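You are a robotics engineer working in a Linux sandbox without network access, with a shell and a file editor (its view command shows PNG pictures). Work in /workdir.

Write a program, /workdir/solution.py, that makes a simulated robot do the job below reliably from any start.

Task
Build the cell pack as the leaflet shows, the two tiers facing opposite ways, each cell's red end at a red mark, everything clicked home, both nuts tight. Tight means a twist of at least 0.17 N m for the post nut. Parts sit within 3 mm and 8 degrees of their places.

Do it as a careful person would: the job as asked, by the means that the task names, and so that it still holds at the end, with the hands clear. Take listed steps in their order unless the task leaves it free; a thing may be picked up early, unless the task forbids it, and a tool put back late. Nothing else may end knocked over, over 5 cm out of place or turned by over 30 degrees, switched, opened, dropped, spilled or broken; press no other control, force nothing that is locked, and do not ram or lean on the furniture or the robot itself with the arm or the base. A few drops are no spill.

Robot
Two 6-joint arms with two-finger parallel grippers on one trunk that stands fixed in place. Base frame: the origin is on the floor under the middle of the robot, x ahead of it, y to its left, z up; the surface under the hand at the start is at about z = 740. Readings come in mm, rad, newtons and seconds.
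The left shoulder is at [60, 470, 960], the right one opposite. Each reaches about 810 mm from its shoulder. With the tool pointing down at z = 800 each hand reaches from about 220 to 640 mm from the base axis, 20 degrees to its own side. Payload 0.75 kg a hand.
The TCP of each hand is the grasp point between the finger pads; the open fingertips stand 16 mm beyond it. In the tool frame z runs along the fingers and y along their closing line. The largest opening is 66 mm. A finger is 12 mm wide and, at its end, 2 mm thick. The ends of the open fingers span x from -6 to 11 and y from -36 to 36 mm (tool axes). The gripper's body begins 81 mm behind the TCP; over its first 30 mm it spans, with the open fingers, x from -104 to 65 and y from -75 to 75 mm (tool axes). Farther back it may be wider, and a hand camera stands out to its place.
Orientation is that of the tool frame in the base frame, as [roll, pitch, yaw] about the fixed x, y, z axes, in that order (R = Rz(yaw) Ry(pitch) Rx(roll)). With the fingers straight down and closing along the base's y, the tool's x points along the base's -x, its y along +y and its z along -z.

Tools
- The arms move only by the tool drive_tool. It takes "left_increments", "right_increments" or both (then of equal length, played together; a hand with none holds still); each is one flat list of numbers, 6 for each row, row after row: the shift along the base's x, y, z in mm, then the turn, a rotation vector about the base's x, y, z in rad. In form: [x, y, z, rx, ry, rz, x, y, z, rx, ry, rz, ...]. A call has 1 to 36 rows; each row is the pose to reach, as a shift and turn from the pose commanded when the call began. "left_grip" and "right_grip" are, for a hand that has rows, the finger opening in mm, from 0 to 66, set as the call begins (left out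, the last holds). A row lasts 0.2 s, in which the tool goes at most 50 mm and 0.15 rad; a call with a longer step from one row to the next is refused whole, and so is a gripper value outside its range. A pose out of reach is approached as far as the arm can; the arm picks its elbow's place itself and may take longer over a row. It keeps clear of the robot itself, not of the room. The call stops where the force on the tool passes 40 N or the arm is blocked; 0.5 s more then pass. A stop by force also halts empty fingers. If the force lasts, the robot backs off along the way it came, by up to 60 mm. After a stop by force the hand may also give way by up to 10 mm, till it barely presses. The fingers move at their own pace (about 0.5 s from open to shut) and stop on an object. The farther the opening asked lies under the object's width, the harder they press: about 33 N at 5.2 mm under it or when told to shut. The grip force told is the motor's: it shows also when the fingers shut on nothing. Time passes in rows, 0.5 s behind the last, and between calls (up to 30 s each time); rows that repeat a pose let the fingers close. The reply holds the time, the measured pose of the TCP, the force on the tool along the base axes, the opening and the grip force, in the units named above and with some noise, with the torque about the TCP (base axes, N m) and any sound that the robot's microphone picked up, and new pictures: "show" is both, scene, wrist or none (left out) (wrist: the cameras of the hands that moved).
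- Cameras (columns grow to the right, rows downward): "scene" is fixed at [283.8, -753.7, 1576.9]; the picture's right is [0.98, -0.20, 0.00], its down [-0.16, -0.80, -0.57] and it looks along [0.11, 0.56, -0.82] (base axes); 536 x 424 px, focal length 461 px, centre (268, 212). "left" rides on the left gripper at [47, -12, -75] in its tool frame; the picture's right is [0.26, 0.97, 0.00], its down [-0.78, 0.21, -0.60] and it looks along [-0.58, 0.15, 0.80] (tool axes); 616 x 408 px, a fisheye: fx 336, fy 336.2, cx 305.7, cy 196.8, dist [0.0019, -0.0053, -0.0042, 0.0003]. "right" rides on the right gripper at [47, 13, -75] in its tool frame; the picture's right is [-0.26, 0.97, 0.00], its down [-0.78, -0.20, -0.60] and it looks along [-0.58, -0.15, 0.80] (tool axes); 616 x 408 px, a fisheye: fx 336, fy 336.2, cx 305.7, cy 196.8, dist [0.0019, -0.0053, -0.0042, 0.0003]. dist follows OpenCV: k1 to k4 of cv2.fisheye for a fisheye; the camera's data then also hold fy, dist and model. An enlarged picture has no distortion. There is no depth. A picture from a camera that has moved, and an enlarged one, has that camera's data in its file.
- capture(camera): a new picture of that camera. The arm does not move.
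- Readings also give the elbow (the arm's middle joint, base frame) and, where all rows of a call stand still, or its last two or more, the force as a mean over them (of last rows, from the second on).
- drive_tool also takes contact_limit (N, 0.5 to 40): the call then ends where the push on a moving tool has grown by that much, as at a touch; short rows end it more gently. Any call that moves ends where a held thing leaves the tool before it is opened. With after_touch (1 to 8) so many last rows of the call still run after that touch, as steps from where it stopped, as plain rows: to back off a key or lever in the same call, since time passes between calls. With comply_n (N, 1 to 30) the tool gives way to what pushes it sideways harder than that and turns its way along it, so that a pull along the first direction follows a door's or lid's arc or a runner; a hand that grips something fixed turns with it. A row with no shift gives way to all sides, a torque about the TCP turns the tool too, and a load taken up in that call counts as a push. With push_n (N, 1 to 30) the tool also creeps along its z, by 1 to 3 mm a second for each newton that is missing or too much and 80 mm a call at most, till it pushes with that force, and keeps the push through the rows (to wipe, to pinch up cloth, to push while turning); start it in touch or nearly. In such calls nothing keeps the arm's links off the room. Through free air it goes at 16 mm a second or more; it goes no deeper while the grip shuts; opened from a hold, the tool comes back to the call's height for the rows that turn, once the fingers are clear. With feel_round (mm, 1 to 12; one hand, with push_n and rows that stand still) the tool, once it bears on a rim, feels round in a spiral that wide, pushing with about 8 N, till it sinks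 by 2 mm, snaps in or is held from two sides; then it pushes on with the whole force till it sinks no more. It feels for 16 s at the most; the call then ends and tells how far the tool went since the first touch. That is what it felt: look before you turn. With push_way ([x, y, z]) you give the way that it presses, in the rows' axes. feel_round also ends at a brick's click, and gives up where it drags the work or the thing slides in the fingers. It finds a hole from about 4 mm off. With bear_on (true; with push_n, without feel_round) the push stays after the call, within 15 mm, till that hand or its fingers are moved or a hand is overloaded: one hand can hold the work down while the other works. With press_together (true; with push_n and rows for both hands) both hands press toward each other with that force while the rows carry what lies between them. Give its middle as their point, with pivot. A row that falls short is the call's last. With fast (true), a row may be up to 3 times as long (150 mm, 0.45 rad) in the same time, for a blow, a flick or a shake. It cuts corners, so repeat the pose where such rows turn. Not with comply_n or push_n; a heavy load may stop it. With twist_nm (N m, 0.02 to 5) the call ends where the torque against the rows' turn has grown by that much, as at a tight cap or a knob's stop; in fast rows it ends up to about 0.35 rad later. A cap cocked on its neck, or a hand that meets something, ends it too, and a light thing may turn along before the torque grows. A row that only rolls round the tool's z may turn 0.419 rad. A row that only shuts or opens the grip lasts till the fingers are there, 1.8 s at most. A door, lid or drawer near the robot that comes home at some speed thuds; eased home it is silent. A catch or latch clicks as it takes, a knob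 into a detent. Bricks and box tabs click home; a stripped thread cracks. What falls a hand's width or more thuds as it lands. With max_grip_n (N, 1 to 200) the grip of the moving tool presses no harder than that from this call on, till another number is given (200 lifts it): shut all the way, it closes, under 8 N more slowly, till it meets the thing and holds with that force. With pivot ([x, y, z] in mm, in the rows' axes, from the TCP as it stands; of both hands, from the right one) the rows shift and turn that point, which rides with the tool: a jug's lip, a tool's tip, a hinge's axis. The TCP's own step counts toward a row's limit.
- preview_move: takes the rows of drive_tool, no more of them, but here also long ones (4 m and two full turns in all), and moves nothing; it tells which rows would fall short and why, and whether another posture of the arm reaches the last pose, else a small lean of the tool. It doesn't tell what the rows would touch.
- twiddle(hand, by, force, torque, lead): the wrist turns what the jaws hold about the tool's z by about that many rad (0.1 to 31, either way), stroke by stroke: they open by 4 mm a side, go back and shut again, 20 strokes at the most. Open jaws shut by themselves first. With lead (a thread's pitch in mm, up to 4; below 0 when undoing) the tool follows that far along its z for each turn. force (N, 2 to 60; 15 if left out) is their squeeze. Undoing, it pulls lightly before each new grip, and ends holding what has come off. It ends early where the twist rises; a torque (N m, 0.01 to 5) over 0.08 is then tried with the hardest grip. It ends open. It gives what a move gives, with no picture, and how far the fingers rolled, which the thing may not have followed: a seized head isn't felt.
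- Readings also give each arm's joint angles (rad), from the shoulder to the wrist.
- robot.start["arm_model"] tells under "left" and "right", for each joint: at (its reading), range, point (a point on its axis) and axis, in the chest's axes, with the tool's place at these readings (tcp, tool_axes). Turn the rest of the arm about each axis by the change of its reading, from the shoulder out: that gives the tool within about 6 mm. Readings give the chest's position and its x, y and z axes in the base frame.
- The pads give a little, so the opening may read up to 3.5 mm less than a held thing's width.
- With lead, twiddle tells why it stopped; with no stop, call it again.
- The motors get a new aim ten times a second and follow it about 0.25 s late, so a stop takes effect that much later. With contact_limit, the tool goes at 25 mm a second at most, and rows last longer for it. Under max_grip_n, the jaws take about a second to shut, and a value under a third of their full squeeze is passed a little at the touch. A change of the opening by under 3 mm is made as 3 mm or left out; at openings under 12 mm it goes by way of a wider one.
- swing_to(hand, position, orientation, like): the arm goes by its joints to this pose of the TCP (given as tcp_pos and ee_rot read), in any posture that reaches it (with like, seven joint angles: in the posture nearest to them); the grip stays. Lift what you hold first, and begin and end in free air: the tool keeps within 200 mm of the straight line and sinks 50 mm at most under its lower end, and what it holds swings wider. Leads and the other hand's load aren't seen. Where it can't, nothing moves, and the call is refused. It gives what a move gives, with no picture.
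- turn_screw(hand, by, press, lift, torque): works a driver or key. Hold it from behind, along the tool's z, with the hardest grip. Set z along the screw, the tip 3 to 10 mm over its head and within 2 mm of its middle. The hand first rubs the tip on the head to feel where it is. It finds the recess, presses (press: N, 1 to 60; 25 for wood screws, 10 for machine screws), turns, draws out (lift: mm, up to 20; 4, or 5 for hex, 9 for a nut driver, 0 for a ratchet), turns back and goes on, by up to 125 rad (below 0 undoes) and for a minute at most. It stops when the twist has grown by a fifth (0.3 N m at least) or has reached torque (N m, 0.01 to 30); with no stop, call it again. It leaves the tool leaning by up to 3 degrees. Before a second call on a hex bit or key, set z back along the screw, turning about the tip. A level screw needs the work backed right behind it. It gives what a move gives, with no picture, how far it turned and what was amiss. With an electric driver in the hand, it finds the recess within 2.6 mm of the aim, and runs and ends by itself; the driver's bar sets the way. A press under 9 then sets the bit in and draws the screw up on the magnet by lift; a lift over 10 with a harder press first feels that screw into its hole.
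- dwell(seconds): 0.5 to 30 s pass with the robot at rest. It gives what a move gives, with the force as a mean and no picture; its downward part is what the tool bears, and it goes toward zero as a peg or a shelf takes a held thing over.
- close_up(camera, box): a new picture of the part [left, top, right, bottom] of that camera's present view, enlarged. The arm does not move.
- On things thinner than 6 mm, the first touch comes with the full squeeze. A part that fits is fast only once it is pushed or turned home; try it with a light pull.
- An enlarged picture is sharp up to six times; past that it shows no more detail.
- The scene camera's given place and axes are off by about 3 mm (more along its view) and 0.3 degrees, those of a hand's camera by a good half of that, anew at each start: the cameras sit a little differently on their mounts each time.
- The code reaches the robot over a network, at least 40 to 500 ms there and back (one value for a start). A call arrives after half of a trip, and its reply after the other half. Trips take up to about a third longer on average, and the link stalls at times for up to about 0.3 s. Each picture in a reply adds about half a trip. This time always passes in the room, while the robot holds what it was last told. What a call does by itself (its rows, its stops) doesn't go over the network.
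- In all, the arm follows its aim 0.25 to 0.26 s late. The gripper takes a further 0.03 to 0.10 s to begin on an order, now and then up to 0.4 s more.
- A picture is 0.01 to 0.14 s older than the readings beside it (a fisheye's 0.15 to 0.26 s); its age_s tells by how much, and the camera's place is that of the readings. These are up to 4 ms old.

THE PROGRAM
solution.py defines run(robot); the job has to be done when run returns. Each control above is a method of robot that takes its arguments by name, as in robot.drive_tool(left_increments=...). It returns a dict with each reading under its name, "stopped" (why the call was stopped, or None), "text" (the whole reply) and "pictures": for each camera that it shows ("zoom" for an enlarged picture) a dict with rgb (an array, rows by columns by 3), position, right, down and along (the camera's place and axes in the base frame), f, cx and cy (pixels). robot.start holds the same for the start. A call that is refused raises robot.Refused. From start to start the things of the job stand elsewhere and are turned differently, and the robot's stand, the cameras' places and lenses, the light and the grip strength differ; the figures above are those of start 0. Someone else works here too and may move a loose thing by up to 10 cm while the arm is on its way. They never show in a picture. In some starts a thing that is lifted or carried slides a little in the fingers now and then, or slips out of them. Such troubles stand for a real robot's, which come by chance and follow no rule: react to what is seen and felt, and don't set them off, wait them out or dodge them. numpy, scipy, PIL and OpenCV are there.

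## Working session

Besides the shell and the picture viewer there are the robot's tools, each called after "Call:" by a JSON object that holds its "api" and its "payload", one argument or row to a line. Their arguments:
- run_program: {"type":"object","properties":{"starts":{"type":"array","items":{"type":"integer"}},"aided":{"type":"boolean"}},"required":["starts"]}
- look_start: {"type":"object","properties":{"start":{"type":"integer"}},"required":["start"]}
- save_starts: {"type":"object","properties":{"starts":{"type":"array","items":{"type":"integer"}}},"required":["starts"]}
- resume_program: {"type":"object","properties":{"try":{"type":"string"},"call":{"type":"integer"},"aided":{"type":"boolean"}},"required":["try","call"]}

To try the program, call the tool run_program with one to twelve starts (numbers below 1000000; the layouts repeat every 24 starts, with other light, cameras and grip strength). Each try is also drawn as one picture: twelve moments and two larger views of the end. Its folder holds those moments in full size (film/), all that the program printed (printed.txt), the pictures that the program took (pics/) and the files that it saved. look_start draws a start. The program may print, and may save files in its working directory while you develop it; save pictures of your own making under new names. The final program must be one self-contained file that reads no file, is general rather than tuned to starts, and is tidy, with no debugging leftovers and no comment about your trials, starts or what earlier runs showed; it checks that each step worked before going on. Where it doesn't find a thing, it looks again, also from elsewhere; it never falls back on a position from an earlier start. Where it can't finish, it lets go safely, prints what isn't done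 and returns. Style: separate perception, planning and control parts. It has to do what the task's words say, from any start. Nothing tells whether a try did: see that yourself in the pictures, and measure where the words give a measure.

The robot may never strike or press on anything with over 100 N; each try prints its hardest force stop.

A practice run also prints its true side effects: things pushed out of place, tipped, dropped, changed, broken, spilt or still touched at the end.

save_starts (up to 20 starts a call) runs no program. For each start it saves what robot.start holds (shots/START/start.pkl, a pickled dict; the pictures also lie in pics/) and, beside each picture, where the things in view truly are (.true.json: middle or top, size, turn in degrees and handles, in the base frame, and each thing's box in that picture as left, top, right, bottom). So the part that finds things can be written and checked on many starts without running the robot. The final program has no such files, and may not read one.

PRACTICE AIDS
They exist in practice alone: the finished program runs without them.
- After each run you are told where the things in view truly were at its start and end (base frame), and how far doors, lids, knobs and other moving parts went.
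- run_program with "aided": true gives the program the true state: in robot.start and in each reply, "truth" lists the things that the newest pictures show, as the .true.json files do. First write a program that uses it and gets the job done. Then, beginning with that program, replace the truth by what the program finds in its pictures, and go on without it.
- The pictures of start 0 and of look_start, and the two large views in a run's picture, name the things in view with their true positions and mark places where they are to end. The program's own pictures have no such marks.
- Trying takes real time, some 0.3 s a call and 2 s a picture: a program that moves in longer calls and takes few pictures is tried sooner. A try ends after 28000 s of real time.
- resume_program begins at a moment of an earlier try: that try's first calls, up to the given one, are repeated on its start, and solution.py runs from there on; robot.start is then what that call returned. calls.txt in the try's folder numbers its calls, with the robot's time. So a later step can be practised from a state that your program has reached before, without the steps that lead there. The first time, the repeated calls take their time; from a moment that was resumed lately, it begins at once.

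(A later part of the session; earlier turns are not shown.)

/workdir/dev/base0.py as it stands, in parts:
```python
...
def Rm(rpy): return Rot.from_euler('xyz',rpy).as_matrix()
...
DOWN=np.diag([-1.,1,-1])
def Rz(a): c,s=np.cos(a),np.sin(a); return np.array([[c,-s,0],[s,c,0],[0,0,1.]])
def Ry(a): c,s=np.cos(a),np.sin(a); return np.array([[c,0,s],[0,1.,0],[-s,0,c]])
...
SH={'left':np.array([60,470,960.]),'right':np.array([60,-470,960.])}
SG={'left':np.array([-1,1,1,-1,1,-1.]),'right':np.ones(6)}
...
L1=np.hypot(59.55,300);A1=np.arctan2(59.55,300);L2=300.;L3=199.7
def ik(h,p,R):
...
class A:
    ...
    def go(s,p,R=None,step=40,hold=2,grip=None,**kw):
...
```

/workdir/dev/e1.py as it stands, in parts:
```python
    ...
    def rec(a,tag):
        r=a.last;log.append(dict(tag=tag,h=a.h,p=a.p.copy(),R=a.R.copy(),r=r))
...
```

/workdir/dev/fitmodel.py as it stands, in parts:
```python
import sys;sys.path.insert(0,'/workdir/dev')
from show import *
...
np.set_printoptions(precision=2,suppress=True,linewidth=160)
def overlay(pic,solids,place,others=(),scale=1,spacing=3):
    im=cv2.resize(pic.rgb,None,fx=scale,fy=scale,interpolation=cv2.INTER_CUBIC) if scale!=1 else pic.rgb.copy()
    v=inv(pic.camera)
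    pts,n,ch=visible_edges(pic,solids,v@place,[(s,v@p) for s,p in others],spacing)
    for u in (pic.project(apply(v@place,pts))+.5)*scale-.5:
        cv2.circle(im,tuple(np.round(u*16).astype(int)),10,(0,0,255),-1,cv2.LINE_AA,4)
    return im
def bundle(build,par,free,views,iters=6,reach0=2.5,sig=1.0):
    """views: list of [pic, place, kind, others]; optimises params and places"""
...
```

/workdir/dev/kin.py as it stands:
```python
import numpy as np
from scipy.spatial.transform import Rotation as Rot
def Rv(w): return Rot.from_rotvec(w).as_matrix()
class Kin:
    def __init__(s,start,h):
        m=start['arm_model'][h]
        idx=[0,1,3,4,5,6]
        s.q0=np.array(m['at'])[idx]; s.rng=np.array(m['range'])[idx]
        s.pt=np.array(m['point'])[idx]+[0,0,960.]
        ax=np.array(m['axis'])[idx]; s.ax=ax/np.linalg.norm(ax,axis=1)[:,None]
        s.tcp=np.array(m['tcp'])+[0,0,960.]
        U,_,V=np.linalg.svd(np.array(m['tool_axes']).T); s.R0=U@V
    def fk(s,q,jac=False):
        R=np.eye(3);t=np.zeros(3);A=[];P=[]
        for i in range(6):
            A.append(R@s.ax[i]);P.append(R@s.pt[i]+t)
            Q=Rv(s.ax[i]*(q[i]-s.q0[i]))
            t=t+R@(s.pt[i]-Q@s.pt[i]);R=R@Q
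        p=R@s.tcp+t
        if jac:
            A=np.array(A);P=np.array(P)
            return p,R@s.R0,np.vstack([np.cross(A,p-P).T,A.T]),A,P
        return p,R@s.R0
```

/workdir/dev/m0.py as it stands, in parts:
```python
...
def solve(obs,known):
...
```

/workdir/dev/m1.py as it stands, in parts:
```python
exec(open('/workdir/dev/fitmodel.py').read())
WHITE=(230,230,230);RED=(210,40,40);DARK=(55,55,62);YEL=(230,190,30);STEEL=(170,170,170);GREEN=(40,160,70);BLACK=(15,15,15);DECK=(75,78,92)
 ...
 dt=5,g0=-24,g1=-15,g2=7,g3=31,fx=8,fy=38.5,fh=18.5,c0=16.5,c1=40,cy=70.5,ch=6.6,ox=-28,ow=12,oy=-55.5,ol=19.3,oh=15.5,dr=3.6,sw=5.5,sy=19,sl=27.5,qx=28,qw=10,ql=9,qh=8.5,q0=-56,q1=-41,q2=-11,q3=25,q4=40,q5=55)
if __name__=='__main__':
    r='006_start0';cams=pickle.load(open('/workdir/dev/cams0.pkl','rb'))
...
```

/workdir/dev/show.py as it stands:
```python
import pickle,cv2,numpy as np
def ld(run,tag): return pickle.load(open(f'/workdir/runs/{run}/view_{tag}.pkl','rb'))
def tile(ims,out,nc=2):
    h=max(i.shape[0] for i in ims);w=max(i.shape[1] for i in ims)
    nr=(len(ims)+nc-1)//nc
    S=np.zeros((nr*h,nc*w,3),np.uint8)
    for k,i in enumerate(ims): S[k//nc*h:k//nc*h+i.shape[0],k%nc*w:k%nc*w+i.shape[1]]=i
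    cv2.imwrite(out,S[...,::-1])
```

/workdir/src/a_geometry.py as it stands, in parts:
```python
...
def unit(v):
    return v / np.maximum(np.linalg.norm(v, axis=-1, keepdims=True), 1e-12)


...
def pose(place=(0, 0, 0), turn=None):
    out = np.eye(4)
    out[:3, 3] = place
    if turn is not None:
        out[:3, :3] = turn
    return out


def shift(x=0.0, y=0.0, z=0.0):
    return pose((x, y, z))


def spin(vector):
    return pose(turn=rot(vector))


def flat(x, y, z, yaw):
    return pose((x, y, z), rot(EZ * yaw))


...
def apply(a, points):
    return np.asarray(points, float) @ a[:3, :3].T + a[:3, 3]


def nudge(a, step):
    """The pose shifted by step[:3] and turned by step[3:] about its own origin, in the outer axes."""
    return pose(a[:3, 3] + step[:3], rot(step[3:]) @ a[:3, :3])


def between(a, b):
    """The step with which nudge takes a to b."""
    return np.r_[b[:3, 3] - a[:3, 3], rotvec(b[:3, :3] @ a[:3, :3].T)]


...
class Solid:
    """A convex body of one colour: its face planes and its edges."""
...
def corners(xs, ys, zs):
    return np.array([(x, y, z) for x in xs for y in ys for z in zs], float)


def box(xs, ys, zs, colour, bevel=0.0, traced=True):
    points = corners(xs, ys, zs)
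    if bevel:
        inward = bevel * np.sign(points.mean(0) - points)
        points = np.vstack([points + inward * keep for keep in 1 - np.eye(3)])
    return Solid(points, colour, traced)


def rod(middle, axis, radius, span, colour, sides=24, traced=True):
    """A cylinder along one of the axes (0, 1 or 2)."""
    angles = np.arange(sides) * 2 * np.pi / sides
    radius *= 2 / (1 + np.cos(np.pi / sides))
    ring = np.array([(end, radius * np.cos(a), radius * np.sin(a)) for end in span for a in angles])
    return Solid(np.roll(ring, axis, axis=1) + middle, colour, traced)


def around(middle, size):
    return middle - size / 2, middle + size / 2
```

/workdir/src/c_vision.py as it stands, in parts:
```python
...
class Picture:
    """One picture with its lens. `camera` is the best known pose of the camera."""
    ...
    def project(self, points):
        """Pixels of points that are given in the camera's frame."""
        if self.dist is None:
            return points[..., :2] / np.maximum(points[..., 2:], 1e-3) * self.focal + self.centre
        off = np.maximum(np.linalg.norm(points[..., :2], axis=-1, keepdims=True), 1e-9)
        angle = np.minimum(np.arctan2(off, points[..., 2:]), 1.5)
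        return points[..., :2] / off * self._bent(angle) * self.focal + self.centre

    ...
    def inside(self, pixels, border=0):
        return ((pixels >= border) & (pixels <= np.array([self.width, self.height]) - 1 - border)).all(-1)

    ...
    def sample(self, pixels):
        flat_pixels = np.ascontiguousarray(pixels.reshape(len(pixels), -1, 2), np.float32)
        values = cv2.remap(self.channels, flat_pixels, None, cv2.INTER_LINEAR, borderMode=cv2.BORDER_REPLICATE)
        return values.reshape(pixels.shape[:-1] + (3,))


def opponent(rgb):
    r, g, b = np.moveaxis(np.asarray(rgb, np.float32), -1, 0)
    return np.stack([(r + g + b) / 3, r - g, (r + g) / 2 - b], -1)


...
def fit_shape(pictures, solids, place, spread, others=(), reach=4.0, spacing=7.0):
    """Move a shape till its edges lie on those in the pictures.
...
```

```bash
cd /workdir; cat > src/b_parts.py <<'EOF'


# =====================================================================================
# The parts. The pack's frame has its origin under the middle between the posts, x away
# from the robot, y along the posts' line and z up.
# =====================================================================================

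WHITE, RED, YELLOW, GREEN = (230, 230, 230), (210, 40, 40), (230, 190, 30), (40, 160, 70)
TEAL, BRASS, STEEL, SLATE = (30, 160, 170), (190, 140, 30), (170, 170, 170), (75, 78, 92)
DARK, BLACK, GROUND, FINGER = (45, 45, 50), (15, 15, 15), (150, 150, 150), (1, 2, 3)

MAT_Z, TABLE_Z = 750.0, 740.0
BAYS = (-73.5, -46.5, -19.5, 19.5, 46.5, 73.5)
PLATE, TIER, BAY_FLOOR = 4.0, 22.6, 2.9
POST_Y, POST_TOP = 99.0, 64.0
CELL_RADIUS, CELL_LENGTH = 9.15, 65.0
DECK_TOP, BLOCK_TOP, SOCKET_TOP = 5.0, 18.9, 16.0
SOCKET_AT = (-28.0, -56.0)


def mark(xs, ys, z, colour):
    return box(xs, ys, (z, z + 0.05), colour)


def tray_shape(z):
    """One tier of bays with its red marks at +x."""
    top, floor = z + TIER, z + BAY_FLOOR
    solids = [box((-44, 44), (-87, 87), (z, floor), WHITE), box((-34, 34), (-4.9, 4.9), (z, top - 0.3), WHITE)]
    for side in (-1, 1):
        wall = ((44, z), (44, top), (34.8, top), (32.9, top - 3.1), (32.9, z))
        solids.append(Solid([(side * x, y, h) for x, h in wall for y in (-87, 87)], WHITE))
        solids.append(box((-16, 16), (side * 87, side * 111), (z, top), WHITE))
    divider = ((9.6, z), (9.6, z + 11.9), (11.6, z + 14.5), (13.5, z + 14.5), (13.5, z))
    for y in BAYS:
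        solids += [Solid([(x, y + side * d, h) for d, h in divider for x in (-32.9, 32.9)], WHITE) for side in (-1, 1)]
        solids += [mark((35.5, 43.4), around(y, 22), top, RED), box((44, 44.05), around(y, 22), (z + 7.6, z + 20.8), RED),
                   mark(around(20, 15), around(y, 4), floor, RED), mark(around(20, 4), around(y, 15), floor, RED)]
    return solids


def deck_shape():
    solids = [box((-44, 44), (-110.5, 110.5), (0, DECK_TOP), SLATE), box((-8, 8), (-38, 38), (DECK_TOP, BLOCK_TOP), DARK),
              mark((-24, -15), (-31, -7), DECK_TOP, GREEN), mark((-24, -15), (7, 31), DECK_TOP, YELLOW),
              box((16.1, 40), (-70, 70), (DECK_TOP, 6.4), GREEN),
              box(around(SOCKET_AT[0], 12.1), around(SOCKET_AT[1], 19.1), (DECK_TOP, SOCKET_TOP), YELLOW)]
    solids += [box(around(27.5, 10.8), around(y, 9.9), (6.4, 8.5), DARK) for y in (-55, -40, -10, 25, 40, 55)]
    for side in (-1, 1):
        solids.append(rod((0, side * 98.7, 0), 2, 4.1, (DECK_TOP, DECK_TOP + 0.05), BLACK))
        solids.append(mark(around(0, 5.7), around(side * 19, 27.7), BLOCK_TOP, BLACK))
    return solids


POSTS = [rod((0, side * POST_Y, 0), 2, 2.9, (PLATE, POST_TOP - 1), STEEL, 12) for side in (-1, 1)]
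BASE = tray_shape(PLATE) + POSTS + [box((-56.3, 49.7), (-118, 118), (0, PLATE), DARK),
                                    box((-55.8, -46), (41, 69), (PLATE, 15), YELLOW)]
HOLDER = tray_shape(0) + [rod((0, side * POST_Y, 0), 2, 3.9, (TIER, TIER + 0.05), BLACK) for side in (-1, 1)]
DECK = deck_shape()
EOF
cat > dev/lib.py <<'EOF'
import sys,glob;sys.path.insert(0,'/workdir/dev')
from show import *
for f in sorted(glob.glob('/workdir/src/*.py')): exec(compile(open(f).read(),f,'exec'))
np.set_printoptions(precision=2,suppress=True,linewidth=160)
_s=open('/workdir/dev/fitmodel.py').read();exec(_s[_s.index('def overlay'):])
EOF
cat > dev/j1.py <<'EOF'
import sys;sys.path.insert(0,'/workdir/dev')
from base0 import *
from kin import Kin
np.set_printoptions(precision=3,suppress=True,linewidth=160)
rows=[]
for run in ('009_start0','009_start5'):
  st,log,G=pickle.load(open(f'/workdir/runs/{run}/calib.pkl','rb'))
  for h in ('right','left'):
    K=Kin(st,h);E=[];T=[];Q=[];TM=[]
    for e in log:
        if e['h']!=h: continue
        r=e['r'];q=ik(h,np.array(r[h+'_tcp_pos']),Rm(r[h+'_ee_rot']));qc=ik(h,e['p'],e['R'])
        J=K.fk(q,True)[2].copy();J[:3]/=1000
        tau=J.T@np.r_[r[h+'_force'],r[h+'_wrist_torque']]
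        E.append((qc-q)*SG[h]);T.append(tau*SG[h]);Q.append(q*SG[h])
    E,T,Q=map(np.array,(E,T,Q));rows.append((run,h,E,T,Q))
    print(run,h)
    for j in range(6):
        X=np.c_[T[:,j],np.ones(len(E))]
        if j==1: X=np.c_[X,np.sin(Q[:,1]+A1),np.sin(Q[:,1]+Q[:,2])]
        if j==2: X=np.c_[X,np.sin(Q[:,1]+Q[:,2])]
        c=np.linalg.lstsq(X,E[:,j],rcond=None)[0]
        print(j,'coef',c*1000,'res mrad %.1f'%(1000*np.std(E[:,j]-X@c)),'err pct',np.percentile(E[:,j],[2,20,50,80,98])*1000,'tau',np.percentile(T[:,j],[2,20,80,98]))
pickle.dump(rows,open('/workdir/dev/j1.pkl','wb'))
EOF
python3 dev/j1.py; python3 -c "
import sys;sys.path.insert(0,'dev')
from show import *
st,log,G=pickle.load(open('runs/009_start0/calib.pkl','rb'))
tile([g[1]['pictures']['zoom']['rgb'] for g in G],'v/a.png',3)
pickle.dump(G,open('dev/G.pkl','wb'))"
```

```text
009_start0 right
0 coef [ 0.228 -0.067] res mrad 2.7 err pct [-5.608 -2.289 -0.242  2.341  4.614] tau [-2.073 -1.098  0.853  1.864]
1 coef [  0.668 -82.411 -36.041  90.323] res mrad 16.8 err pct [-51.533 -41.267 -25.756  -4.613  -0.499] tau [-2.476 -0.695  1.949  3.24 ]
2 coef [ -1.881   9.882 -18.37 ] res mrad 5.0 err pct [-23.476 -14.035  -7.131   1.336   8.691] tau [-5.4   -3.574  4.05   5.697]
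3 coef [ 0.566 -0.622] res mrad 4.6 err pct [-8.488 -4.204 -1.175  3.166  8.934] tau [-0.656 -0.31   0.351  0.703]
4 coef [0.518 1.003] res mrad 5.0 err pct [-9.402 -3.849  1.498  4.686 11.614] tau [-4.775 -2.528  2.516  4.664]
5 coef [-14.76    0.403] res mrad 3.9 err pct [-8.766 -2.489  0.449  3.619  8.084] tau [-0.075 -0.045  0.032  0.062]
009_start0 left
0 coef [-0.766 -0.127] res mrad 2.9 err pct [-4.8   -3.209  0.308  2.984  4.944] tau [-2.52  -1.053  0.903  2.014]
1 coef [  3.062 -66.958  -8.416  50.111] res mrad 16.1 err pct [-50.866 -42.493 -27.017  -7.118  -1.642] tau [-1.836 -0.177  1.48   2.975]
2 coef [ -1.788  10.289 -17.531] res mrad 6.3 err pct [-28.606 -13.012  -4.097   1.646   8.161] tau [-4.916 -3.232  3.654  5.003]
3 coef [-1.275 -1.741] res mrad 5.8 err pct [-13.92   -6.47   -1.392   2.329  10.232] tau [-0.632 -0.283  0.244  0.561]
4 coef [ 0.82  -0.028] res mrad 5.1 err pct [-9.518 -4.516 -0.266  4.574 13.402] tau [-4.33  -2.505  2.8    4.478]
5 coef [-1.315 -0.222] res mrad 5.4 err pct [-9.846 -4.906 -0.842  3.829 13.296] tau [-0.082 -0.039  0.056  0.11 ]
009_start5 right
0 coef [-0.319 -0.498] res mrad 3.0 err pct [-6.455 -3.073 -0.394  2.072  5.66 ] tau [-1.777 -1.016  0.606  1.681]
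1 coef [   0.069 -112.215  -45.364  128.885] res mrad 17.2 err pct [-56.592 -40.972 -26.257  -4.919  -1.041] tau [-2.267 -0.514  1.44   2.914]
2 coef [-1.741 -5.955  0.773] res mrad 5.4 err pct [-18.357 -12.21   -4.884   1.533   9.201] tau [-4.932 -3.429  3.423  5.021]
3 coef [-1.595  0.61 ] res mrad 5.6 err pct [-8.952 -3.928  0.569  5.924  9.933] tau [-0.507 -0.208  0.299  0.673]
4 coef [ 0.798 -0.473] res mrad 4.8 err pct [-10.332  -5.132  -1.372   4.479   7.724] tau [-4.318 -2.459  2.188  4.177]
5 coef [-11.157  -0.071] res mrad 5.9 err pct [-11.38   -4.997   0.934   3.719  10.869] tau [-0.079 -0.039  0.019  0.074]
009_start5 left
0 coef [-0.564 -0.259] res mrad 3.3 err pct [-5.854 -3.272 -1.065  3.256  4.818] tau [-2.434 -0.743  1.131  2.342]
1 coef [   3.1   -117.453  -15.596  112.613] res mrad 15.7 err pct [-53.327 -40.191 -16.095  -6.362  -2.177] tau [-2.567 -0.165  1.447  3.041]
2 coef [ -1.89    6.209 -13.448] res mrad 5.5 err pct [-20.978 -13.94   -7.051   1.867   7.693] tau [-4.877 -3.591  4.054  5.194]
3 coef [ 0.188 -1.18 ] res mrad 5.9 err pct [-14.27   -5.962  -1.22    3.699   8.834] tau [-0.556 -0.318  0.323  0.74 ]
4 coef [1.147 0.267] res mrad 5.5 err pct [-9.176 -5.051 -0.719  5.685 11.387] tau [-4.181 -2.55   2.863  4.086]
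5 coef [-13.081  -0.324] res mrad 5.6 err pct [-8.023 -4.969 -1.908  2.965 13.718] tau [-0.083 -0.035  0.059  0.095]
```

View /workdir/v/a.png

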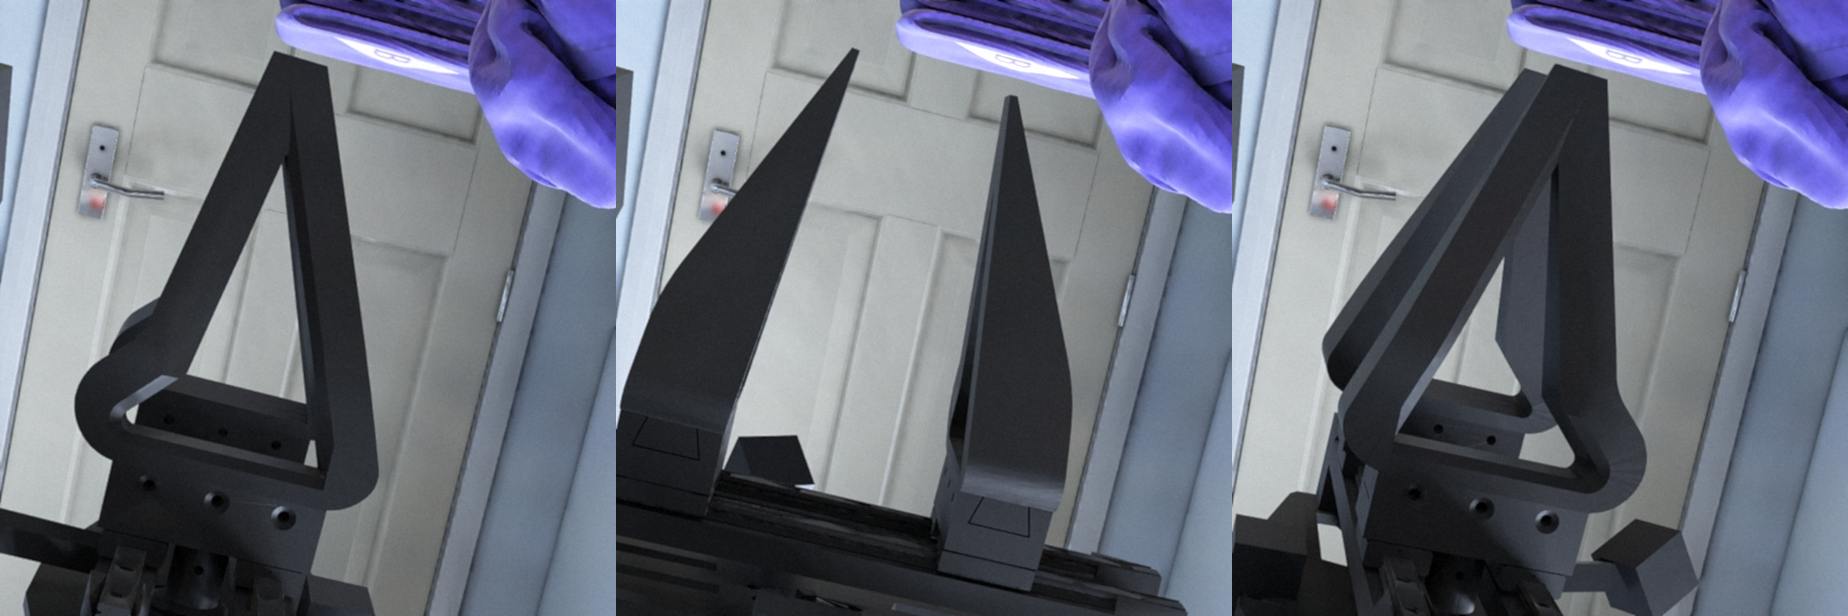

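```bash
cd /workdir; cat > dev/c1.py <<'EOF'
exec(open('/workdir/dev/lib.py').read())
import base0 as b0
import time
run=sys.argv[1]
st,log,G=pickle.load(open(f'/workdir/runs/{run}/calib.pkl','rb'))
T={t['name']:t for t in st['truth']}
def tp(n,z,dy,off=0):
    t=T[n];return flat(t['centre'][0],t['centre'][1],z,(t['yaw']+dy)*DEG)@shift(off)
O={'base':(BASE,tp('pack base',750,90,3.3)),'holder':(HOLDER,tp('upper cell holder',750,90)),'deck':(DECK,tp('fuse deck',758,90))}
def coarse(pic,solids,place):
    # rotate the camera so that coloured areas overlap
    ch=pic.channels
    best=None
    v=inv(pic.camera)
    pts=[];col=[]
    for s in solids:
        if s.colour in (RED,GREEN,YELLOW):
            lo,hi=s.points.min(0),s.points.max(0)
            if hi[0]-lo[0]<1: continue
            g=corners(np.linspace(lo[0],hi[0],4)[1:-1],np.linspace(lo[1],hi[1],6)[1:-1],[hi[2]]);pts.append(g);col+=[unit(opponent(s.colour)[1:])]*len(g)
    pts=apply(v@place,np.vstack(pts));col=np.array(col)
    g=np.arange(-8,8.1,.5)*DEG;sc=[]
    for c in (-4*DEG,-2*DEG,0,2*DEG,4*DEG):
        W=np.array([(a,b,c) for a in g for b in g])
        P=np.einsum('wij,nj->wni',Rotation.from_rotvec(W).as_matrix(),pts)
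        px=pic.project(P);s=np.clip((pic.sample(px)[...,1:]*col).sum(-1),-30,60)*pic.inside(px)
        s=s.sum(1);sc.append((s.max(),W[s.argmax()]))
    w=max(sc,key=lambda x:x[0])[1]
    return pic.camera@spin(w)@v@place
out=[]
for e in log:
    h=e['h'];r=e['r']
    if h not in r.get('pictures',{}): continue
    pic=Picture(r['pictures'][h]);rec=dict(h=h,tool=pose(r[h+'_tcp_pos'],b0.Rm(r[h+'_ee_rot'])),cam=pic.camera,cmd=pose(e['p'],e['R']),fits={},tag=e['tag'])
    for k,(S,pl) in O.items():
        c=apply(inv(pic.camera),pl[:3,3])
        if not pic.inside(pic.project(c),10) or np.linalg.norm(c)>400: continue
        f=fit_shape([pic],S,coarse(pic,S,pl),[10,10,10,.07,.07,.07],reach=4)
        f=fit_shape([pic],S,f.place,[10,10,10,.07,.07,.07],reach=2)
        rec['fits'][k]=(f.place,f.share,f.count,f.information)
    out.append(rec)
pickle.dump((out,{k:v[1] for k,v in O.items()},st['arm_model']),open(f'/workdir/dev/c1_{run}.pkl','wb'))
print(np.sort([v[1] for r in out for v in r['fits'].values()])[::5])
EOF
time (python3 dev/c1.py 009_start0 & python3 dev/c1.py 009_start5; wait)
cat > dev/c2.py <<'EOF'
exec(open('/workdir/dev/lib.py').read())
import base0 as b0
from kin import Kin
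for run in ('009_start0','009_start5'):
  out,O,am=pickle.load(open(f'/workdir/dev/c1_{run}.pkl','rb'))
  for h in ('right',):
    K=Kin({'arm_model':am},h)
    for r in [r for r in out if r['h']==h][:26]:
        if not r['fits']: continue
        k=max(r['fits'],key=lambda k:r['fits'][k][2]);pl,sh,cnt,inf=r['fits'][k]
        if sh<.55: continue
        true=O[k]@inv(pl)@r['tool'];q=b0.ik(h,r['tool'][:3,3],r['tool'][:3,:3])
        d=between(r['tool'],true);J=K.fk(q,True)[2]
        print(k[0],r['tag'][0],'%.2f'%sh,q,'d',d[:3].round(1),np.degrees(d[3:]).round(1),'dq',np.degrees(np.linalg.solve(J,d)).round(1))
EOF
python3 dev/c2.py
```

```text
[0.05 0.11 0.17 0.19 0.23 0.29 0.35 0.66 0.74 0.76 0.77 0.78 0.79 0.83 0.85 0.86 0.87 0.89 0.9  0.9  0.91 0.91 0.92 0.93 0.94 0.95 0.97]
[0.06 0.14 0.21 0.26 0.32 0.51 0.71 0.75 0.76 0.77 0.78 0.8  0.8  0.84 0.86 0.86 0.88 0.9  0.91 0.92 0.92 0.93 0.94 0.95 0.96 0.97 0.97]
b v 0.78 [ 0.75  0.71  1.17 -0.39  1.26 -1.86] d [-0.3  7.  -1.7] [ 0.5 -2.7  0.3] dq [ 1.1 -0.4  1.6 -2.  -2.7  2.5]
b m 0.76 [ 0.74  0.84  0.93 -0.41  1.46 -1.97] d [ 1.7  7.8 -0.9] [-0.5 -2.   0.1] dq [ 1.   0.9 -1.  -1.7 -0.4  1.5]
d v 0.96 [ 0.32  0.84  0.78 -0.34  1.85 -1.64] d [1.2 3.4 0.4] [-2.  -2.9 -0.1] dq [ 1.2 -1.4  2.7 -2.  -2.7  2.6]
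d m 0.97 [ 0.34  0.71  0.97 -0.41  1.76 -1.7 ] d [1.9 3.  0.9] [-1.6 -2.9  0.1] dq [ 1.  -1.   1.9 -1.9 -2.3  2.4]
d v 0.68 [-0.15 -0.07  2.29  0.56  0.67 -1.55] d [-2.3  3.9  1.5] [-2.  -0.3 -0.5] dq [ 2.1 -1.3  0.8 -3.3 -1.8  4.3]
d m 0.91 [-0.27 -0.04  2.23  0.63  0.84 -1.75] d [-3.3 -1.8 -0.9] [-2.1  0.1 -0.6] dq [ 0.8 -1.1  0.9 -2.4 -1.6  2.4]
d v 0.92 [ 0.58  0.09  2.   -0.8   1.09 -1.19] d [2.  8.6 4.2] [ 0.3 -1.9  1.5] dq [ 1.3 -0.4  0.2 -1.5 -0.9  1.5]
d m 0.95 [ 0.54  0.06  2.01 -0.79  1.06 -1.31] d [2.3 8.3 4.5] [ 0.2 -1.8  1.4] dq [ 1.2 -0.4  0.1 -1.4 -0.8  1.3]
d v 0.97 [ 0.53  0.84  0.94 -0.53  1.84 -1.02] d [2.5 3.7 1.5] [-1.  -3.1  0.6] dq [ 1.  -0.8  1.4 -1.7 -2.   2.2]
d m 0.97 [ 0.48  0.74  1.06 -0.44  1.82 -1.1 ] d [2.4 3.  0.1] [-1.3 -3.1  0.5] dq [ 1.  -0.7  1.4 -1.8 -2.1  2.3]
d v 0.95 [ 0.43  0.71  1.02 -0.3   1.78 -0.57] d [2.5 1.3 1. ] [-1.3 -2.8  0. ] dq [ 0.8 -0.9  1.4 -1.8 -2.1  1.9]
d m 0.96 [ 0.42  0.56  1.18 -0.23  1.63 -0.53] d [2.8 1.  1.7] [-1.1 -2.5 -0.1] dq [ 0.7 -0.7  1.  -1.8 -1.8  1.6]
d v 0.93 [ 0.56  0.14  2.12 -0.77  0.85 -0.36] d [0.9 8.7 3.3] [ 0.5 -1.8  1.4] dq [ 1.3 -0.6  0.5 -1.7 -1.1  1.9]
d m 0.91 [ 0.58  0.22  1.95 -0.69  1.02 -0.43] d [2.1 6.7 3.7] [ 0.6 -2.   1.5] dq [ 0.9 -0.7  0.6 -1.5 -1.6  1.3]
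d v 0.77 [-0.01  0.38  1.68  0.15  1.11 -0.33] d [-0.8 -1.6 -1. ] [-2.1 -1.6 -0.4] dq [ 0.7 -1.1  1.8 -2.1 -2.6  1.8]
d m 0.71 [ 0.    0.38  1.68  0.02  1.04 -0.24] d [-0.4 -0.7  0.6] [-1.9 -1.9 -0.2] dq [ 0.8 -1.2  1.8 -2.2 -2.5  2. ]
d v 0.94 [-0.32  0.17  2.09  0.83  0.92 -0.12] d [-6.9 -1.6 -4.6] [-2.3  0.5 -0.6] dq [ 0.5 -1.2  1.8 -1.8 -2.3  1.2]
d m 0.95 [-0.26  0.15  2.05  0.77  0.88  0.06] d [-6.5 -2.  -4.5] [-2.2 -0.  -0.7] dq [ 0.5 -1.2  2.  -1.5 -2.4  0.8]
d v 0.91 [-0.03  0.52  1.5   0.45  1.29 -0.08] d [-2.8 -1.6 -3.8] [-2.7 -0.9 -0.8] dq [ 0.8 -1.2  2.1 -2.2 -2.7  1.7]
d m 0.93 [-0.06  0.58  1.41  0.42  1.35 -0.07] d [-2.7 -2.2 -4. ] [-2.5 -1.  -0.7] dq [ 0.6 -1.3  2.3 -2.  -2.9  1.2]
b v 0.82 [0.37 0.55 1.42 0.55 1.15 0.12] d [-1.7 -0.6 -7.2] [-1.7 -1.4 -0.9] dq [ 0.8 -0.7  2.  -1.7 -2.9  1. ]
b m 0.80 [0.38 0.48 1.56 0.52 1.06 0.08] d [-1.2 -0.  -5.9] [-1.8 -1.3 -0.8] dq [ 0.9 -0.4  1.4 -2.  -2.5  1.7]
b v 0.83 [ 0.81  0.88  0.85 -0.34  1.54  0.15] d [ 1.1  5.4 -1. ] [-0.1 -2.9 -0.1] dq [ 1.  -0.3  1.2 -2.1 -2.1  2.3]
b m 0.78 [ 0.82  0.95  0.85 -0.39  1.49  0.26] d [ 1.   5.2 -0.7] [-0.  -2.8  0.2] dq [ 1.  -0.4  1.3 -2.  -2.2  2.2]
d v 0.90 [ 0.63  0.59  1.43 -0.52  1.53  0.2 ] d [2.7 3.8 2.3] [-0.3 -2.9  1. ] dq [ 1.  -0.7  1.  -1.9 -1.7  1.9]
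d m 0.93 [ 0.6   0.56  1.49 -0.54  1.35  0.2 ] d [2.2 4.4 2.8] [-0.3 -2.6  1.2] dq [ 1.  -0.7  1.1 -2.  -1.7  1.8]
d v 0.71 [ 0.15  0.36  1.52 -0.03  1.14 -2.18] d [-2.1  1.3 -1.8] [ 0.5 -2.2 -0.2] dq [ 0.2 -1.6  3.1  0.  -3.8  0.5]
d m 0.86 [ 0.18  0.46  1.35 -0.14  1.29 -2.15] d [ 0.   0.4 -0.4] [-1.  -1.7 -0.3] dq [ 0.6 -0.9  1.7 -1.5 -2.1  1.5]
b v 0.93 [ 0.78  0.88  0.59 -0.22  1.48 -2.03] d [ 0.3  3.7 -2.8] [-0.2 -1.5 -0.7] dq [ 0.7 -0.2  1.2 -1.5 -1.7  1.7]
b m 0.89 [ 0.79  0.81  0.75 -0.24  1.43 -2.13] d [-0.1  3.9 -2.8] [-0.1 -1.7 -0.5] dq [ 0.8 -0.2  1.2 -1.6 -1.7  1.8]
b v 0.76 [ 0.82  0.96  0.69 -0.38  1.48 -1.89] d [-0.1  4.  -3.3] [-0.1 -2.  -0.2] dq [ 0.8 -0.2  1.4 -1.6 -1.9  1.9]
b m 0.81 [ 0.78  0.86  0.92 -0.31  1.32 -1.99] d [-0.4  4.  -3.5] [ 0.  -2.  -0.1] dq [ 0.8 -0.3  1.6 -1.7 -2.2  2.1]
d v 0.91 [ 0.37  0.07  2.27 -0.97  0.32 -1.38] d [-3.2  7.   0.3] [ 0.5 -1.   1. ] dq [ 1.  -0.4  1.  -4.2 -1.1  4.5]
d m 0.88 [ 0.3   0.02  2.27 -0.68  0.28 -1.77] d [-1.9  6.4  1.6] [ 0.3 -0.9  0.8] dq [ 1.  -0.5  0.7 -2.9 -0.8  3.2]
b v 0.96 [ 0.49  0.53  1.25  0.3   1.15 -1.33] d [ 0.9  2.4 -5. ] [-0.6 -0.7 -0.7] dq [ 0.6  0.2  0.5 -1.  -1.4  1.1]
b m 0.95 [ 0.43  0.49  1.31  0.42  1.23 -1.4 ] d [ 0.8  1.9 -6. ] [-0.9 -0.6 -0.7] dq [ 0.6  0.2  0.5 -1.1 -1.4  1.1]
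d v 0.89 [ 0.09 -0.02  2.24  0.46  0.58 -1.26] d [-1.   0.7  0.8] [-0.8 -0.6 -0.3] dq [ 0.8 -0.6  0.5 -1.6 -1.   1.9]
d m 0.90 [ 0.05 -0.11  2.34  0.72  0.55 -1.48] d [-1.5 -0.5  0.2] [-0.9 -0.2 -0.4] dq [ 0.6 -0.6  0.4 -1.8 -0.8  2. ]
d v 0.90 [ 0.69  0.24  1.79 -0.76  1.2  -1.16] d [-0.   5.3  1.6] [ 0.2 -1.7  0.7] dq [ 0.9 -0.3  0.6 -1.4 -0.8  1.8]
d m 0.98 [ 0.71  0.38  1.56 -0.72  1.39 -1.23] d [-0.2  4.2  0.8] [ 0.1 -2.2  0.7] dq [ 0.9 -0.5  1.1 -1.5 -1.3  2.1]
d v 0.92 [ 0.17  0.44  1.43 -0.02  1.32 -0.82] d [-0.2  1.4 -0.5] [-1.2 -1.4 -0.5] dq [ 0.8 -0.8  1.3 -1.4 -1.7  1.7]
d m 0.78 [ 0.18  0.46  1.44 -0.14  1.27 -0.75] d [0.3 1.8 0.7] [-1.1 -1.5 -0.3] dq [ 0.8 -0.7  1.1 -1.5 -1.5  1.8]
d v 0.91 [ 0.67  0.29  1.92 -0.71  0.96 -0.34] d [-0.3  6.1  0.7] [ 0.4 -1.3  0.8] dq [ 0.9 -0.2  0.4 -1.3 -0.9  1.7]
d m 0.92 [ 0.67  0.32  1.78 -0.68  1.09 -0.36] d [0.2 5.6 1. ] [ 0.3 -1.5  0.7] dq [ 0.9 -0.2  0.4 -1.2 -0.9  1.6]
d v 0.76 [ 0.14  0.44  1.58  0.14  1.13 -0.17] d [-0.2  1.1 -1. ] [-1.1 -1.3 -0.5] dq [ 0.7 -0.7  1.2 -1.3 -1.9  1.6]
d m 0.66 [ 0.1   0.5   1.51  0.13  1.19 -0.18] d [-0.5  0.8 -1.1] [-1.2 -1.3 -0.5] dq [ 0.7 -0.8  1.5 -1.3 -2.   1.5]
d v 0.94 [-0.12  0.18  2.08  0.86  0.8   0.01] d [-2.3  0.1 -2. ] [-1.3 -0.1 -0.6] dq [ 0.7 -0.7  0.9 -0.9 -1.7  1.1]
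d m 0.94 [-0.15  0.13  2.18  0.9   0.74 -0.11] d [-2.5 -0.3 -1.9] [-1.2 -0.  -0.6] dq [ 0.6 -0.6  0.9 -0.8 -1.6  1. ]
d v 0.88 [0.1  0.58 1.39 0.46 1.28 0.06] d [-1.1  1.6 -2.6] [-1.6 -0.9 -0.9] dq [ 0.8 -0.8  1.5 -1.3 -2.2  1.4]
d m 0.88 [0.11 0.62 1.46 0.49 1.11 0.06] d [-1.2  1.  -2.5] [-1.4 -1.  -0.7] dq [ 0.7 -0.8  1.5 -1.1 -2.3  1.1]
d v 0.90 [ 0.71  0.74  1.1  -0.49  1.69  0.19] d [-0.   3.  -0.6] [ 0.  -2.4  0.4] dq [ 0.8 -0.8  1.7 -1.1 -2.   2. ]
d m 0.93 [ 0.68  0.74  1.17 -0.51  1.51  0.2 ] d [0.5 4.  0.1] [-0.  -2.2  0.5] dq [ 0.8 -0.5  1.1 -1.3 -1.6  1.8]
real	0m26.882s
user	0m50.996s
sys	0m1.424s
```

```bash
cd /workdir; cat > dev/c3.py <<'EOF'
exec(open('/workdir/dev/lib.py').read())
import base0 as b0
from kin import Kin
def load(run):
  out,O,am=pickle.load(open(f'/workdir/dev/c1_{run}.pkl','rb'));obs=[]
  K={h:Kin({'arm_model':am},h) for h in('left','right')}
  for i,r in enumerate(out):
    h=r['h'];q=b0.ik(h,r['tool'][:3,3],r['tool'][:3,:3]);qc=b0.ik(h,r['cmd'][:3,3],r['cmd'][:3,:3])
    p,R,J,A,P=K[h].fk(q,True)
    for k,(pl,sh,cnt,inf) in r['fits'].items():
        if sh>.62 and cnt>60: obs.append(dict(h=h,k=k,pl=pl,inf=inf,q=q,qc=qc,J=J,A=A,P=P,tool=r['tool'],cam=r['cam'],i=i))
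  return obs,O
def grav(o,pt,j): return np.cross(pt-o['P'][j],-EZ)@o['A'][j]/300
def feats(o,mode):
    F=[];names=[];sig=[];J=o['J'];T=o['tool']
    def add(n,v,s): F.append(v);names.append(n);sig.append(s)
    for j in range(6): add(f'o{j}',J[:,j]*DEG,2)
    R=T[:3,:3]
    for a in range(3): add(f'cp{a}',np.r_[R[:,a],0,0,0],1.5);add(f'cr{a}',np.r_[np.cross(R[:,a],T[:3,3]-o['cam'][:3,3]),R[:,a]]*DEG,.2)
    com=apply(T,[0,0,-100])
    g=[0,grav(o,com,1)+.8*grav(o,o['P'][4],1)+1.0*grav(o,o['P'][2],1),grav(o,com,2)+.8*grav(o,o['P'][4],2),grav(o,com,3),grav(o,com,4),grav(o,apply(T,[-100,0,0]),5)]
    if 'g' in mode:
        for j in range(1,6): add(f'g{j}',J[:,j]*DEG*g[j],2)
    if 's' in mode:
        for j in (1,3,4,5): add(f's{j}',J[:,j]*DEG*np.tanh(g[j]*30),1)
    if 'k' in mode:
        for j in range(6): add(f'k{j}',J[:,j]*DEG*(o['q'][j]-[.5,.5,1.3,0,1.2,0][j]),1)
    if 'e' in mode:
        for j in range(6): add(f'e{j}',J[:,j]*DEG*np.tanh((o['qc']-o['q']+[0,.024,.006,0,0,0])[j]/.003),.5)
    if 'b' in mode:
        for a in range(3): add(f'bp{a}',np.r_[np.eye(3)[a],0,0,0],3)
        for a in range(2): add(f'br{a}',np.r_[np.cross(np.eye(3)[a],T[:3,3]-o['P'][1]),np.eye(3)[a]]*DEG,.5)
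    if 'l' in mode:
        add('l1',np.r_[unit(o['P'][2]-o['P'][1]),0,0,0],2);add('l2',np.r_[unit(o['P'][4]-o['P'][2]),0,0,0],2)
    if 'c' in mode:
        for j in range(6): add(f'sn{j}',J[:,j]*DEG*np.sin(o['q'][j]),.5);add(f'cs{j}',J[:,j]*DEG*np.cos(o['q'][j]),.5)
    return np.array(F).T,names,np.array(sig)
def solve(run,mode,verbose=False):
    obs,O=load(run);O=dict(O);ks=list(O)
    for o in obs: o['F'],names,sig=feats(o,mode)
    n=len(names);x=np.zeros(2*n+9)
    for it in range(6):
        H=np.diag(1/np.r_[sig,sig,np.tile([.5,.5,.5*DEG],3)]**2);g=-H@x;res=[]
        for o in obs:
            a=0 if o['h']=='left' else n;ki=2*n+3*ks.index(o['k'])
            T=nudge(o['tool'],o['F']@x[a:a+n]);seen=T@inv(o['tool'])@o['pl']
            Ob=nudge(O[o['k']],np.r_[x[ki:ki+2],0,0,0,x[ki+2]])
            r=between(seen,Ob);d=seen[:3,3]-T[:3,3]
            M=np.eye(6);M[:3,3:]=np.cross(np.eye(3),d).T
            Jx=np.zeros((6,len(x)));Jx[:,a:a+n]=M@o['F'];Jx[0,ki]=Jx[1,ki+1]=Jx[5,ki+2]=-1
            C=np.linalg.inv(o['inf']+1e-9*np.eye(6))+np.diag(np.r_[[.3]*3,[.15*DEG]*3]**2);W=np.linalg.inv(C)
            m=r@W@r;w=1/(1+m/12) if it>1 else 1
            H+=w*Jx.T@W@Jx;g+=w*Jx.T@W@r
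            if np.sqrt(np.diag(C))[3:].max()<.3*DEG: res.append(np.r_[r[:3],r[3:]/DEG])
        x+=np.linalg.solve(H,g)
    res=np.array(res);print(run,mode,len(res),'rms',np.sqrt((res**2).mean(0)),'max',abs(res).max(0))
    if verbose:
        sd=np.sqrt(np.diag(np.linalg.inv(H)))
        for a in (0,n): print(' '.join(f'{m}={v:.2f}({s:.2f})' for m,v,s in zip(names,x[a:],sd[a:]) if m[0]=='o' or abs(v)>2*s))
    return res
if __name__=='__main__':
  for run in ('009_start0','009_start5'):
    for mode in ('','g','gs','gk','ge','gb','gbl','gc'): solve(run,mode)
    solve(run,'gskebl',True)
EOF
python3 dev/c3.py
```

```text
/workdir/dev/c3.py:56: RuntimeWarning: Mean of empty slice.
  res=np.array(res);print(run,mode,len(res),'rms',np.sqrt((res**2).mean(0)),'max',abs(res).max(0))
numpy/_core/_methods.py:144: RuntimeWarning: invalid value encountered in scalar divide
  ret = ret.dtype.type(ret / rcount)
Traceback (most recent call last):
  File "/workdir/dev/c3.py", line 63, in <module>
    for mode in ('','g','gs','gk','ge','gb','gbl','gc'): solve(run,mode)
                                                         ~~~~~^^^^^^^^^^
  File "/workdir/dev/c3.py", line 56, in solve
    res=np.array(res);print(run,mode,len(res),'rms',np.sqrt((res**2).mean(0)),'max',abs(res).max(0))
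                                                                                    ~~~~~~~~~~~~^^^
ValueError: zero-size array to reduction operation maximum which has no identity
```

```bash
cd /workdir; sed -i "s/o\['inf'\]+1e-9/o['inf']*6+1e-9/; s/max()<.3\*DEG/max()<.4*DEG/" dev/c3.py; python3 dev/c3.py
```

```text
009_start0  68 rms [0.44 0.36 1.31 0.25 0.37 0.15] max [1.34 1.19 4.1  0.73 1.06 0.46]
009_start0 g 68 rms [0.36 0.33 0.92 0.2  0.32 0.11] max [1.12 1.09 3.43 0.7  1.05 0.38]
009_start0 gs 68 rms [0.36 0.33 0.92 0.2  0.32 0.1 ] max [1.08 1.04 3.4  0.71 1.05 0.39]
009_start0 gk 68 rms [0.34 0.29 0.79 0.19 0.34 0.1 ] max [0.89 1.05 3.19 0.67 1.05 0.31]
009_start0 ge 68 rms [0.36 0.32 0.92 0.2  0.32 0.11] max [1.15 1.08 3.44 0.69 1.05 0.39]
009_start0 gb 68 rms [0.21 0.27 0.47 0.28 0.25 0.1 ] max [0.53 1.06 1.52 1.   0.87 0.41]
009_start0 gbl 68 rms [0.21 0.26 0.4  0.27 0.23 0.1 ] max [0.56 1.07 0.97 1.02 0.77 0.4 ]
009_start0 gc 68 rms [0.33 0.3  0.78 0.18 0.33 0.1 ] max [0.91 1.2  3.1  0.63 1.06 0.32]
009_start0 gskebl 68 rms [0.2  0.25 0.38 0.25 0.23 0.08] max [0.52 0.98 1.01 0.97 0.74 0.33]
o0=-0.82(0.11) o1=-0.40(1.00) o2=-0.21(0.45) o3=1.96(0.03) o4=0.63(0.09) o5=-1.62(0.22) cp1=-0.88(0.26) g1=0.25(0.12) br0=-0.33(0.13) br1=-0.91(0.19) l2=3.02(0.97)
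o0=0.60(0.10) o1=-0.82(0.97) o2=0.13(0.38) o3=-2.02(0.02) o4=-1.81(0.08) o5=1.56(0.20) cp0=-0.57(0.21) cr0=-0.13(0.04) cp1=-1.79(0.24) g1=0.34(0.12) k2=0.33(0.16) k4=0.34(0.14) bp0=-3.82(1.12) bp1=3.57(0.97) br0=-0.35(0.07)
009_start5  65 rms [0.61 0.58 1.76 0.29 0.43 0.14] max [1.9  1.54 4.73 0.62 0.84 0.34]
009_start5 g 65 rms [0.45 0.48 1.37 0.22 0.42 0.12] max [1.22 1.58 4.01 0.58 0.89 0.32]
009_start5 gs 65 rms [0.46 0.48 1.36 0.22 0.42 0.12] max [1.2  1.64 4.04 0.58 0.9  0.33]
009_start5 gk 65 rms [0.34 0.34 1.1  0.22 0.43 0.13] max [0.9  1.03 2.82 0.59 0.93 0.33]
009_start5 ge 65 rms [0.44 0.47 1.36 0.22 0.42 0.12] max [1.18 1.38 4.03 0.58 0.87 0.35]
009_start5 gb 65 rms [0.23 0.24 0.54 0.3  0.21 0.1 ] max [1.12 0.57 1.39 0.78 0.59 0.27]
009_start5 gbl 65 rms [0.25 0.24 0.49 0.29 0.2  0.1 ] max [1.13 0.56 1.16 0.81 0.59 0.27]
009_start5 gc 65 rms [0.32 0.34 1.02 0.2  0.4  0.12] max [0.75 1.   2.78 0.47 0.91 0.32]
009_start5 gskebl 65 rms [0.22 0.25 0.49 0.27 0.21 0.09] max [0.87 0.6  1.06 0.73 0.61 0.24]
o0=0.07(0.10) o1=-0.44(0.96) o2=-0.14(0.39) o3=-0.61(0.02) o4=1.39(0.07) o5=-0.28(0.21) cp1=-1.82(0.24) cr1=-0.13(0.05) cp2=-2.37(0.59) g1=0.27(0.09) e1=0.02(0.01) br1=-0.80(0.16) l2=2.28(0.92)
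o0=0.42(0.09) o1=-0.34(0.96) o2=-0.49(0.42) o3=-1.27(0.02) o4=-1.23(0.09) o5=1.24(0.21) cr0=-0.35(0.04) g1=0.33(0.11) k2=0.50(0.18) bp1=3.55(1.06) bp2=2.40(1.12) br0=-0.31(0.08) br1=-0.55(0.14) l1=-2.45(0.99)
```

```bash
cd /workdir
cat > dev/e1.py <<'EOF'
def fk(h,q):
    q=q*SG[h];B=Rz(q[0]);F=B@Ry(q[1]+q[2]);R=F@Rz(q[3])@Ry(q[4])@Rz(q[5])
    return SH[h]+B@Ry(q[1]+A1)[:,2]*L1+F[:,2]*L2+R[:,2]*L3,R
def run(robot):
    global print
    pr=print;print=lambda *a:None
    a=A(robot,'right');L=A(robot,'left');L.go([300,400,1000],DOWN);log=[]
    def rd(): return ik('right',np.array(a.last['right_tcp_pos']),Rm(a.last['right_ee_rot']))
    def cmd(q,tag,hold=0):
        a.go(*fk('right',q),hold=hold);log.append((tag,a.last['t'],q.copy(),rd(),a.last['right_force']))
    for n,(p,R) in enumerate((([470,-100,880],Ry(-.2)@DOWN),([330,-400,880],DOWN))):
        a.go(p,R);q0=ik('right',np.array(p,float),R)
        amp=np.array([.012,.045,.025,.02,.02,.02])
        for s in list(np.arange(0,1,.125))+list(np.arange(1,-1,-.125))+list(np.arange(-1,1.01,.125)):
            cmd(q0+amp*s,f'ramp{n}')
        for k in range(6):
            a.last=robot.dwell(seconds=2);log.append((f'dwell{n}',a.last['t'],q0+amp,rd(),a.last['right_force']))
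        cmd(q0-amp,f'step{n}')
        for k in range(6): cmd(q0-amp,f'step{n}')
        cmd(q0,f'mid{n}')
        for k in range(8): cmd(q0,f'mid{n}',hold=5)
    pickle.dump(log,open('ramp.pkl','wb'))
EOF
cat dev/base0.py dev/e1.py > solution.py
```

```text
(no output)
```

Call:
{"api": "run_program", "payload": {
  "starts": [0]
}}

```text
start 0: the program ran to its end; ended at 175 s after 129 calls; force stops 0; side effects: none; picture: runs/010_start0/film.png
truly, at the start (base frame, mm): pack base middle [520.0, -122.0, 782.0], turned -91.0 degrees; upper cell holder middle [527.0, 148.0, 761.0], turned 89.0 degrees; fuse deck middle [519.0, -392.0, 767.0], turned -91.0 degrees; lithium cell middle [333.0, 23.0, 759.0], turned 10.0 degrees; lithium cell middle [442.0, 91.0, 759.0], turned 15.0 degrees; lithium cell middle [377.0, 131.0, 759.0], turned 89.0 degrees; lithium cell middle [266.0, 127.0, 749.0], turned 0.0 degrees; lithium cell middle [334.0, 272.0, 759.0], turned 149.0 degrees; lithium cell middle [427.0, 278.0, 759.0], turned -144.0 degrees; lithium cell middle [308.0, -295.0, 759.0], turned -87.0 degrees; lithium cell middle [370.0, -332.0, 759.0], turned -91.0 degrees; lithium cell middle [255.0, -393.0, 749.0], turned 32.0 degrees; lithium cell middle [369.0, -408.0, 759.0], turned -91.0 degrees; lithium cell middle [441.0, -463.0, 759.0], turned 166.0 degrees; lithium cell middle [291.0, -506.0, 749.0], turned 177.0 degrees; post nut middle [401.0, -210.0, 758.0], turned 174.0 degrees
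truly, at the end (base frame, mm): pack base middle [520.0, -122.0, 782.0], turned -91.0 degrees; upper cell holder middle [527.0, 148.0, 761.0], turned 89.0 degrees; fuse deck middle [519.0, -392.0, 767.0], turned -91.0 degrees; lithium cell middle [333.0, 23.0, 759.0], turned 10.0 degrees; lithium cell middle [442.0, 91.0, 759.0], turned 15.0 degrees; lithium cell middle [377.0, 131.0, 759.0], turned 89.0 degrees; lithium cell middle [266.0, 127.0, 749.0], turned 0.0 degrees; lithium cell middle [334.0, 272.0, 759.0], turned 149.0 degrees; lithium cell middle [427.0, 278.0, 759.0], turned -144.0 degrees; lithium cell middle [308.0, -295.0, 759.0], turned -87.0 degrees; lithium cell middle [370.0, -332.0, 759.0], turned -91.0 degrees; lithium cell middle [255.0, -393.0, 749.0], turned 32.0 degrees; lithium cell middle [369.0, -408.0, 759.0], turned -91.0 degrees; lithium cell middle [441.0, -463.0, 759.0], turned 166.0 degrees; lithium cell middle [291.0, -506.0, 749.0], turned 177.0 degrees; post nut middle [401.0, -210.0, 758.0], turned 174.0 degrees
```

```bash
cd /workdir; cat > dev/plot.py <<'EOF'
import cv2,numpy as np
def plot(series,w=500,h=330,title=''):
    im=np.full((h,w,3),255,np.uint8)
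    X=np.concatenate([s[0] for s in series]);Y=np.concatenate([s[1] for s in series])
    x0,x1,y0,y1=X.min(),X.max()+1e-9,Y.min(),Y.max()+1e-9
    C=[(200,0,0),(0,0,200),(0,150,0),(150,0,150),(0,150,150),(0,0,0)]
    for k,(x,y) in enumerate(series):
        P=np.c_[45+(np.array(x)-x0)/(x1-x0)*(w-55),h-20-(np.array(y)-y0)/(y1-y0)*(h-40)].astype(np.int32)
        cv2.polylines(im,[P],False,C[k%6],1,cv2.LINE_AA)
        for p in P: cv2.circle(im,tuple(map(int,p)),2,C[k%6],-1)
    for t in np.linspace(0,1,5):
        cv2.putText(im,'%.1f'%(y0+t*(y1-y0)),(0,int(h-20-t*(h-40))),0,.4,(0,0,0));cv2.putText(im,'%.1f'%(x0+t*(x1-x0)),(int(35+t*(w-75)),h-4),0,.4,(0,0,0))
    cv2.putText(im,title,(60,14),0,.5,(0,0,0));return im
EOF
python3 -c "
import sys;sys.path.insert(0,'dev')
from show import *;from plot import *
L=pickle.load(open('runs/010_start0/ramp.pkl','rb'));ims=[]
for j in range(6):
    S=[]
    for n in '01':
        l=[e for e in L if e[0][-1]==n];c=np.array([e[2][j] for e in l]);q=np.array([e[3][j] for e in l]);t=np.arange(len(l))
        S+=[(t,(c-c[0])*1e3),(t,(q-c[0])*1e3)]
    ims.append(plot(S,title=f'j{j}',w=560))
tile(ims,'v/a.png',3);print(np.diff([e[1] for e in L])[:10])"
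```

```text
[1.  1.  1.  1.  1.  1.  1.  1.  1.  1.1]
```

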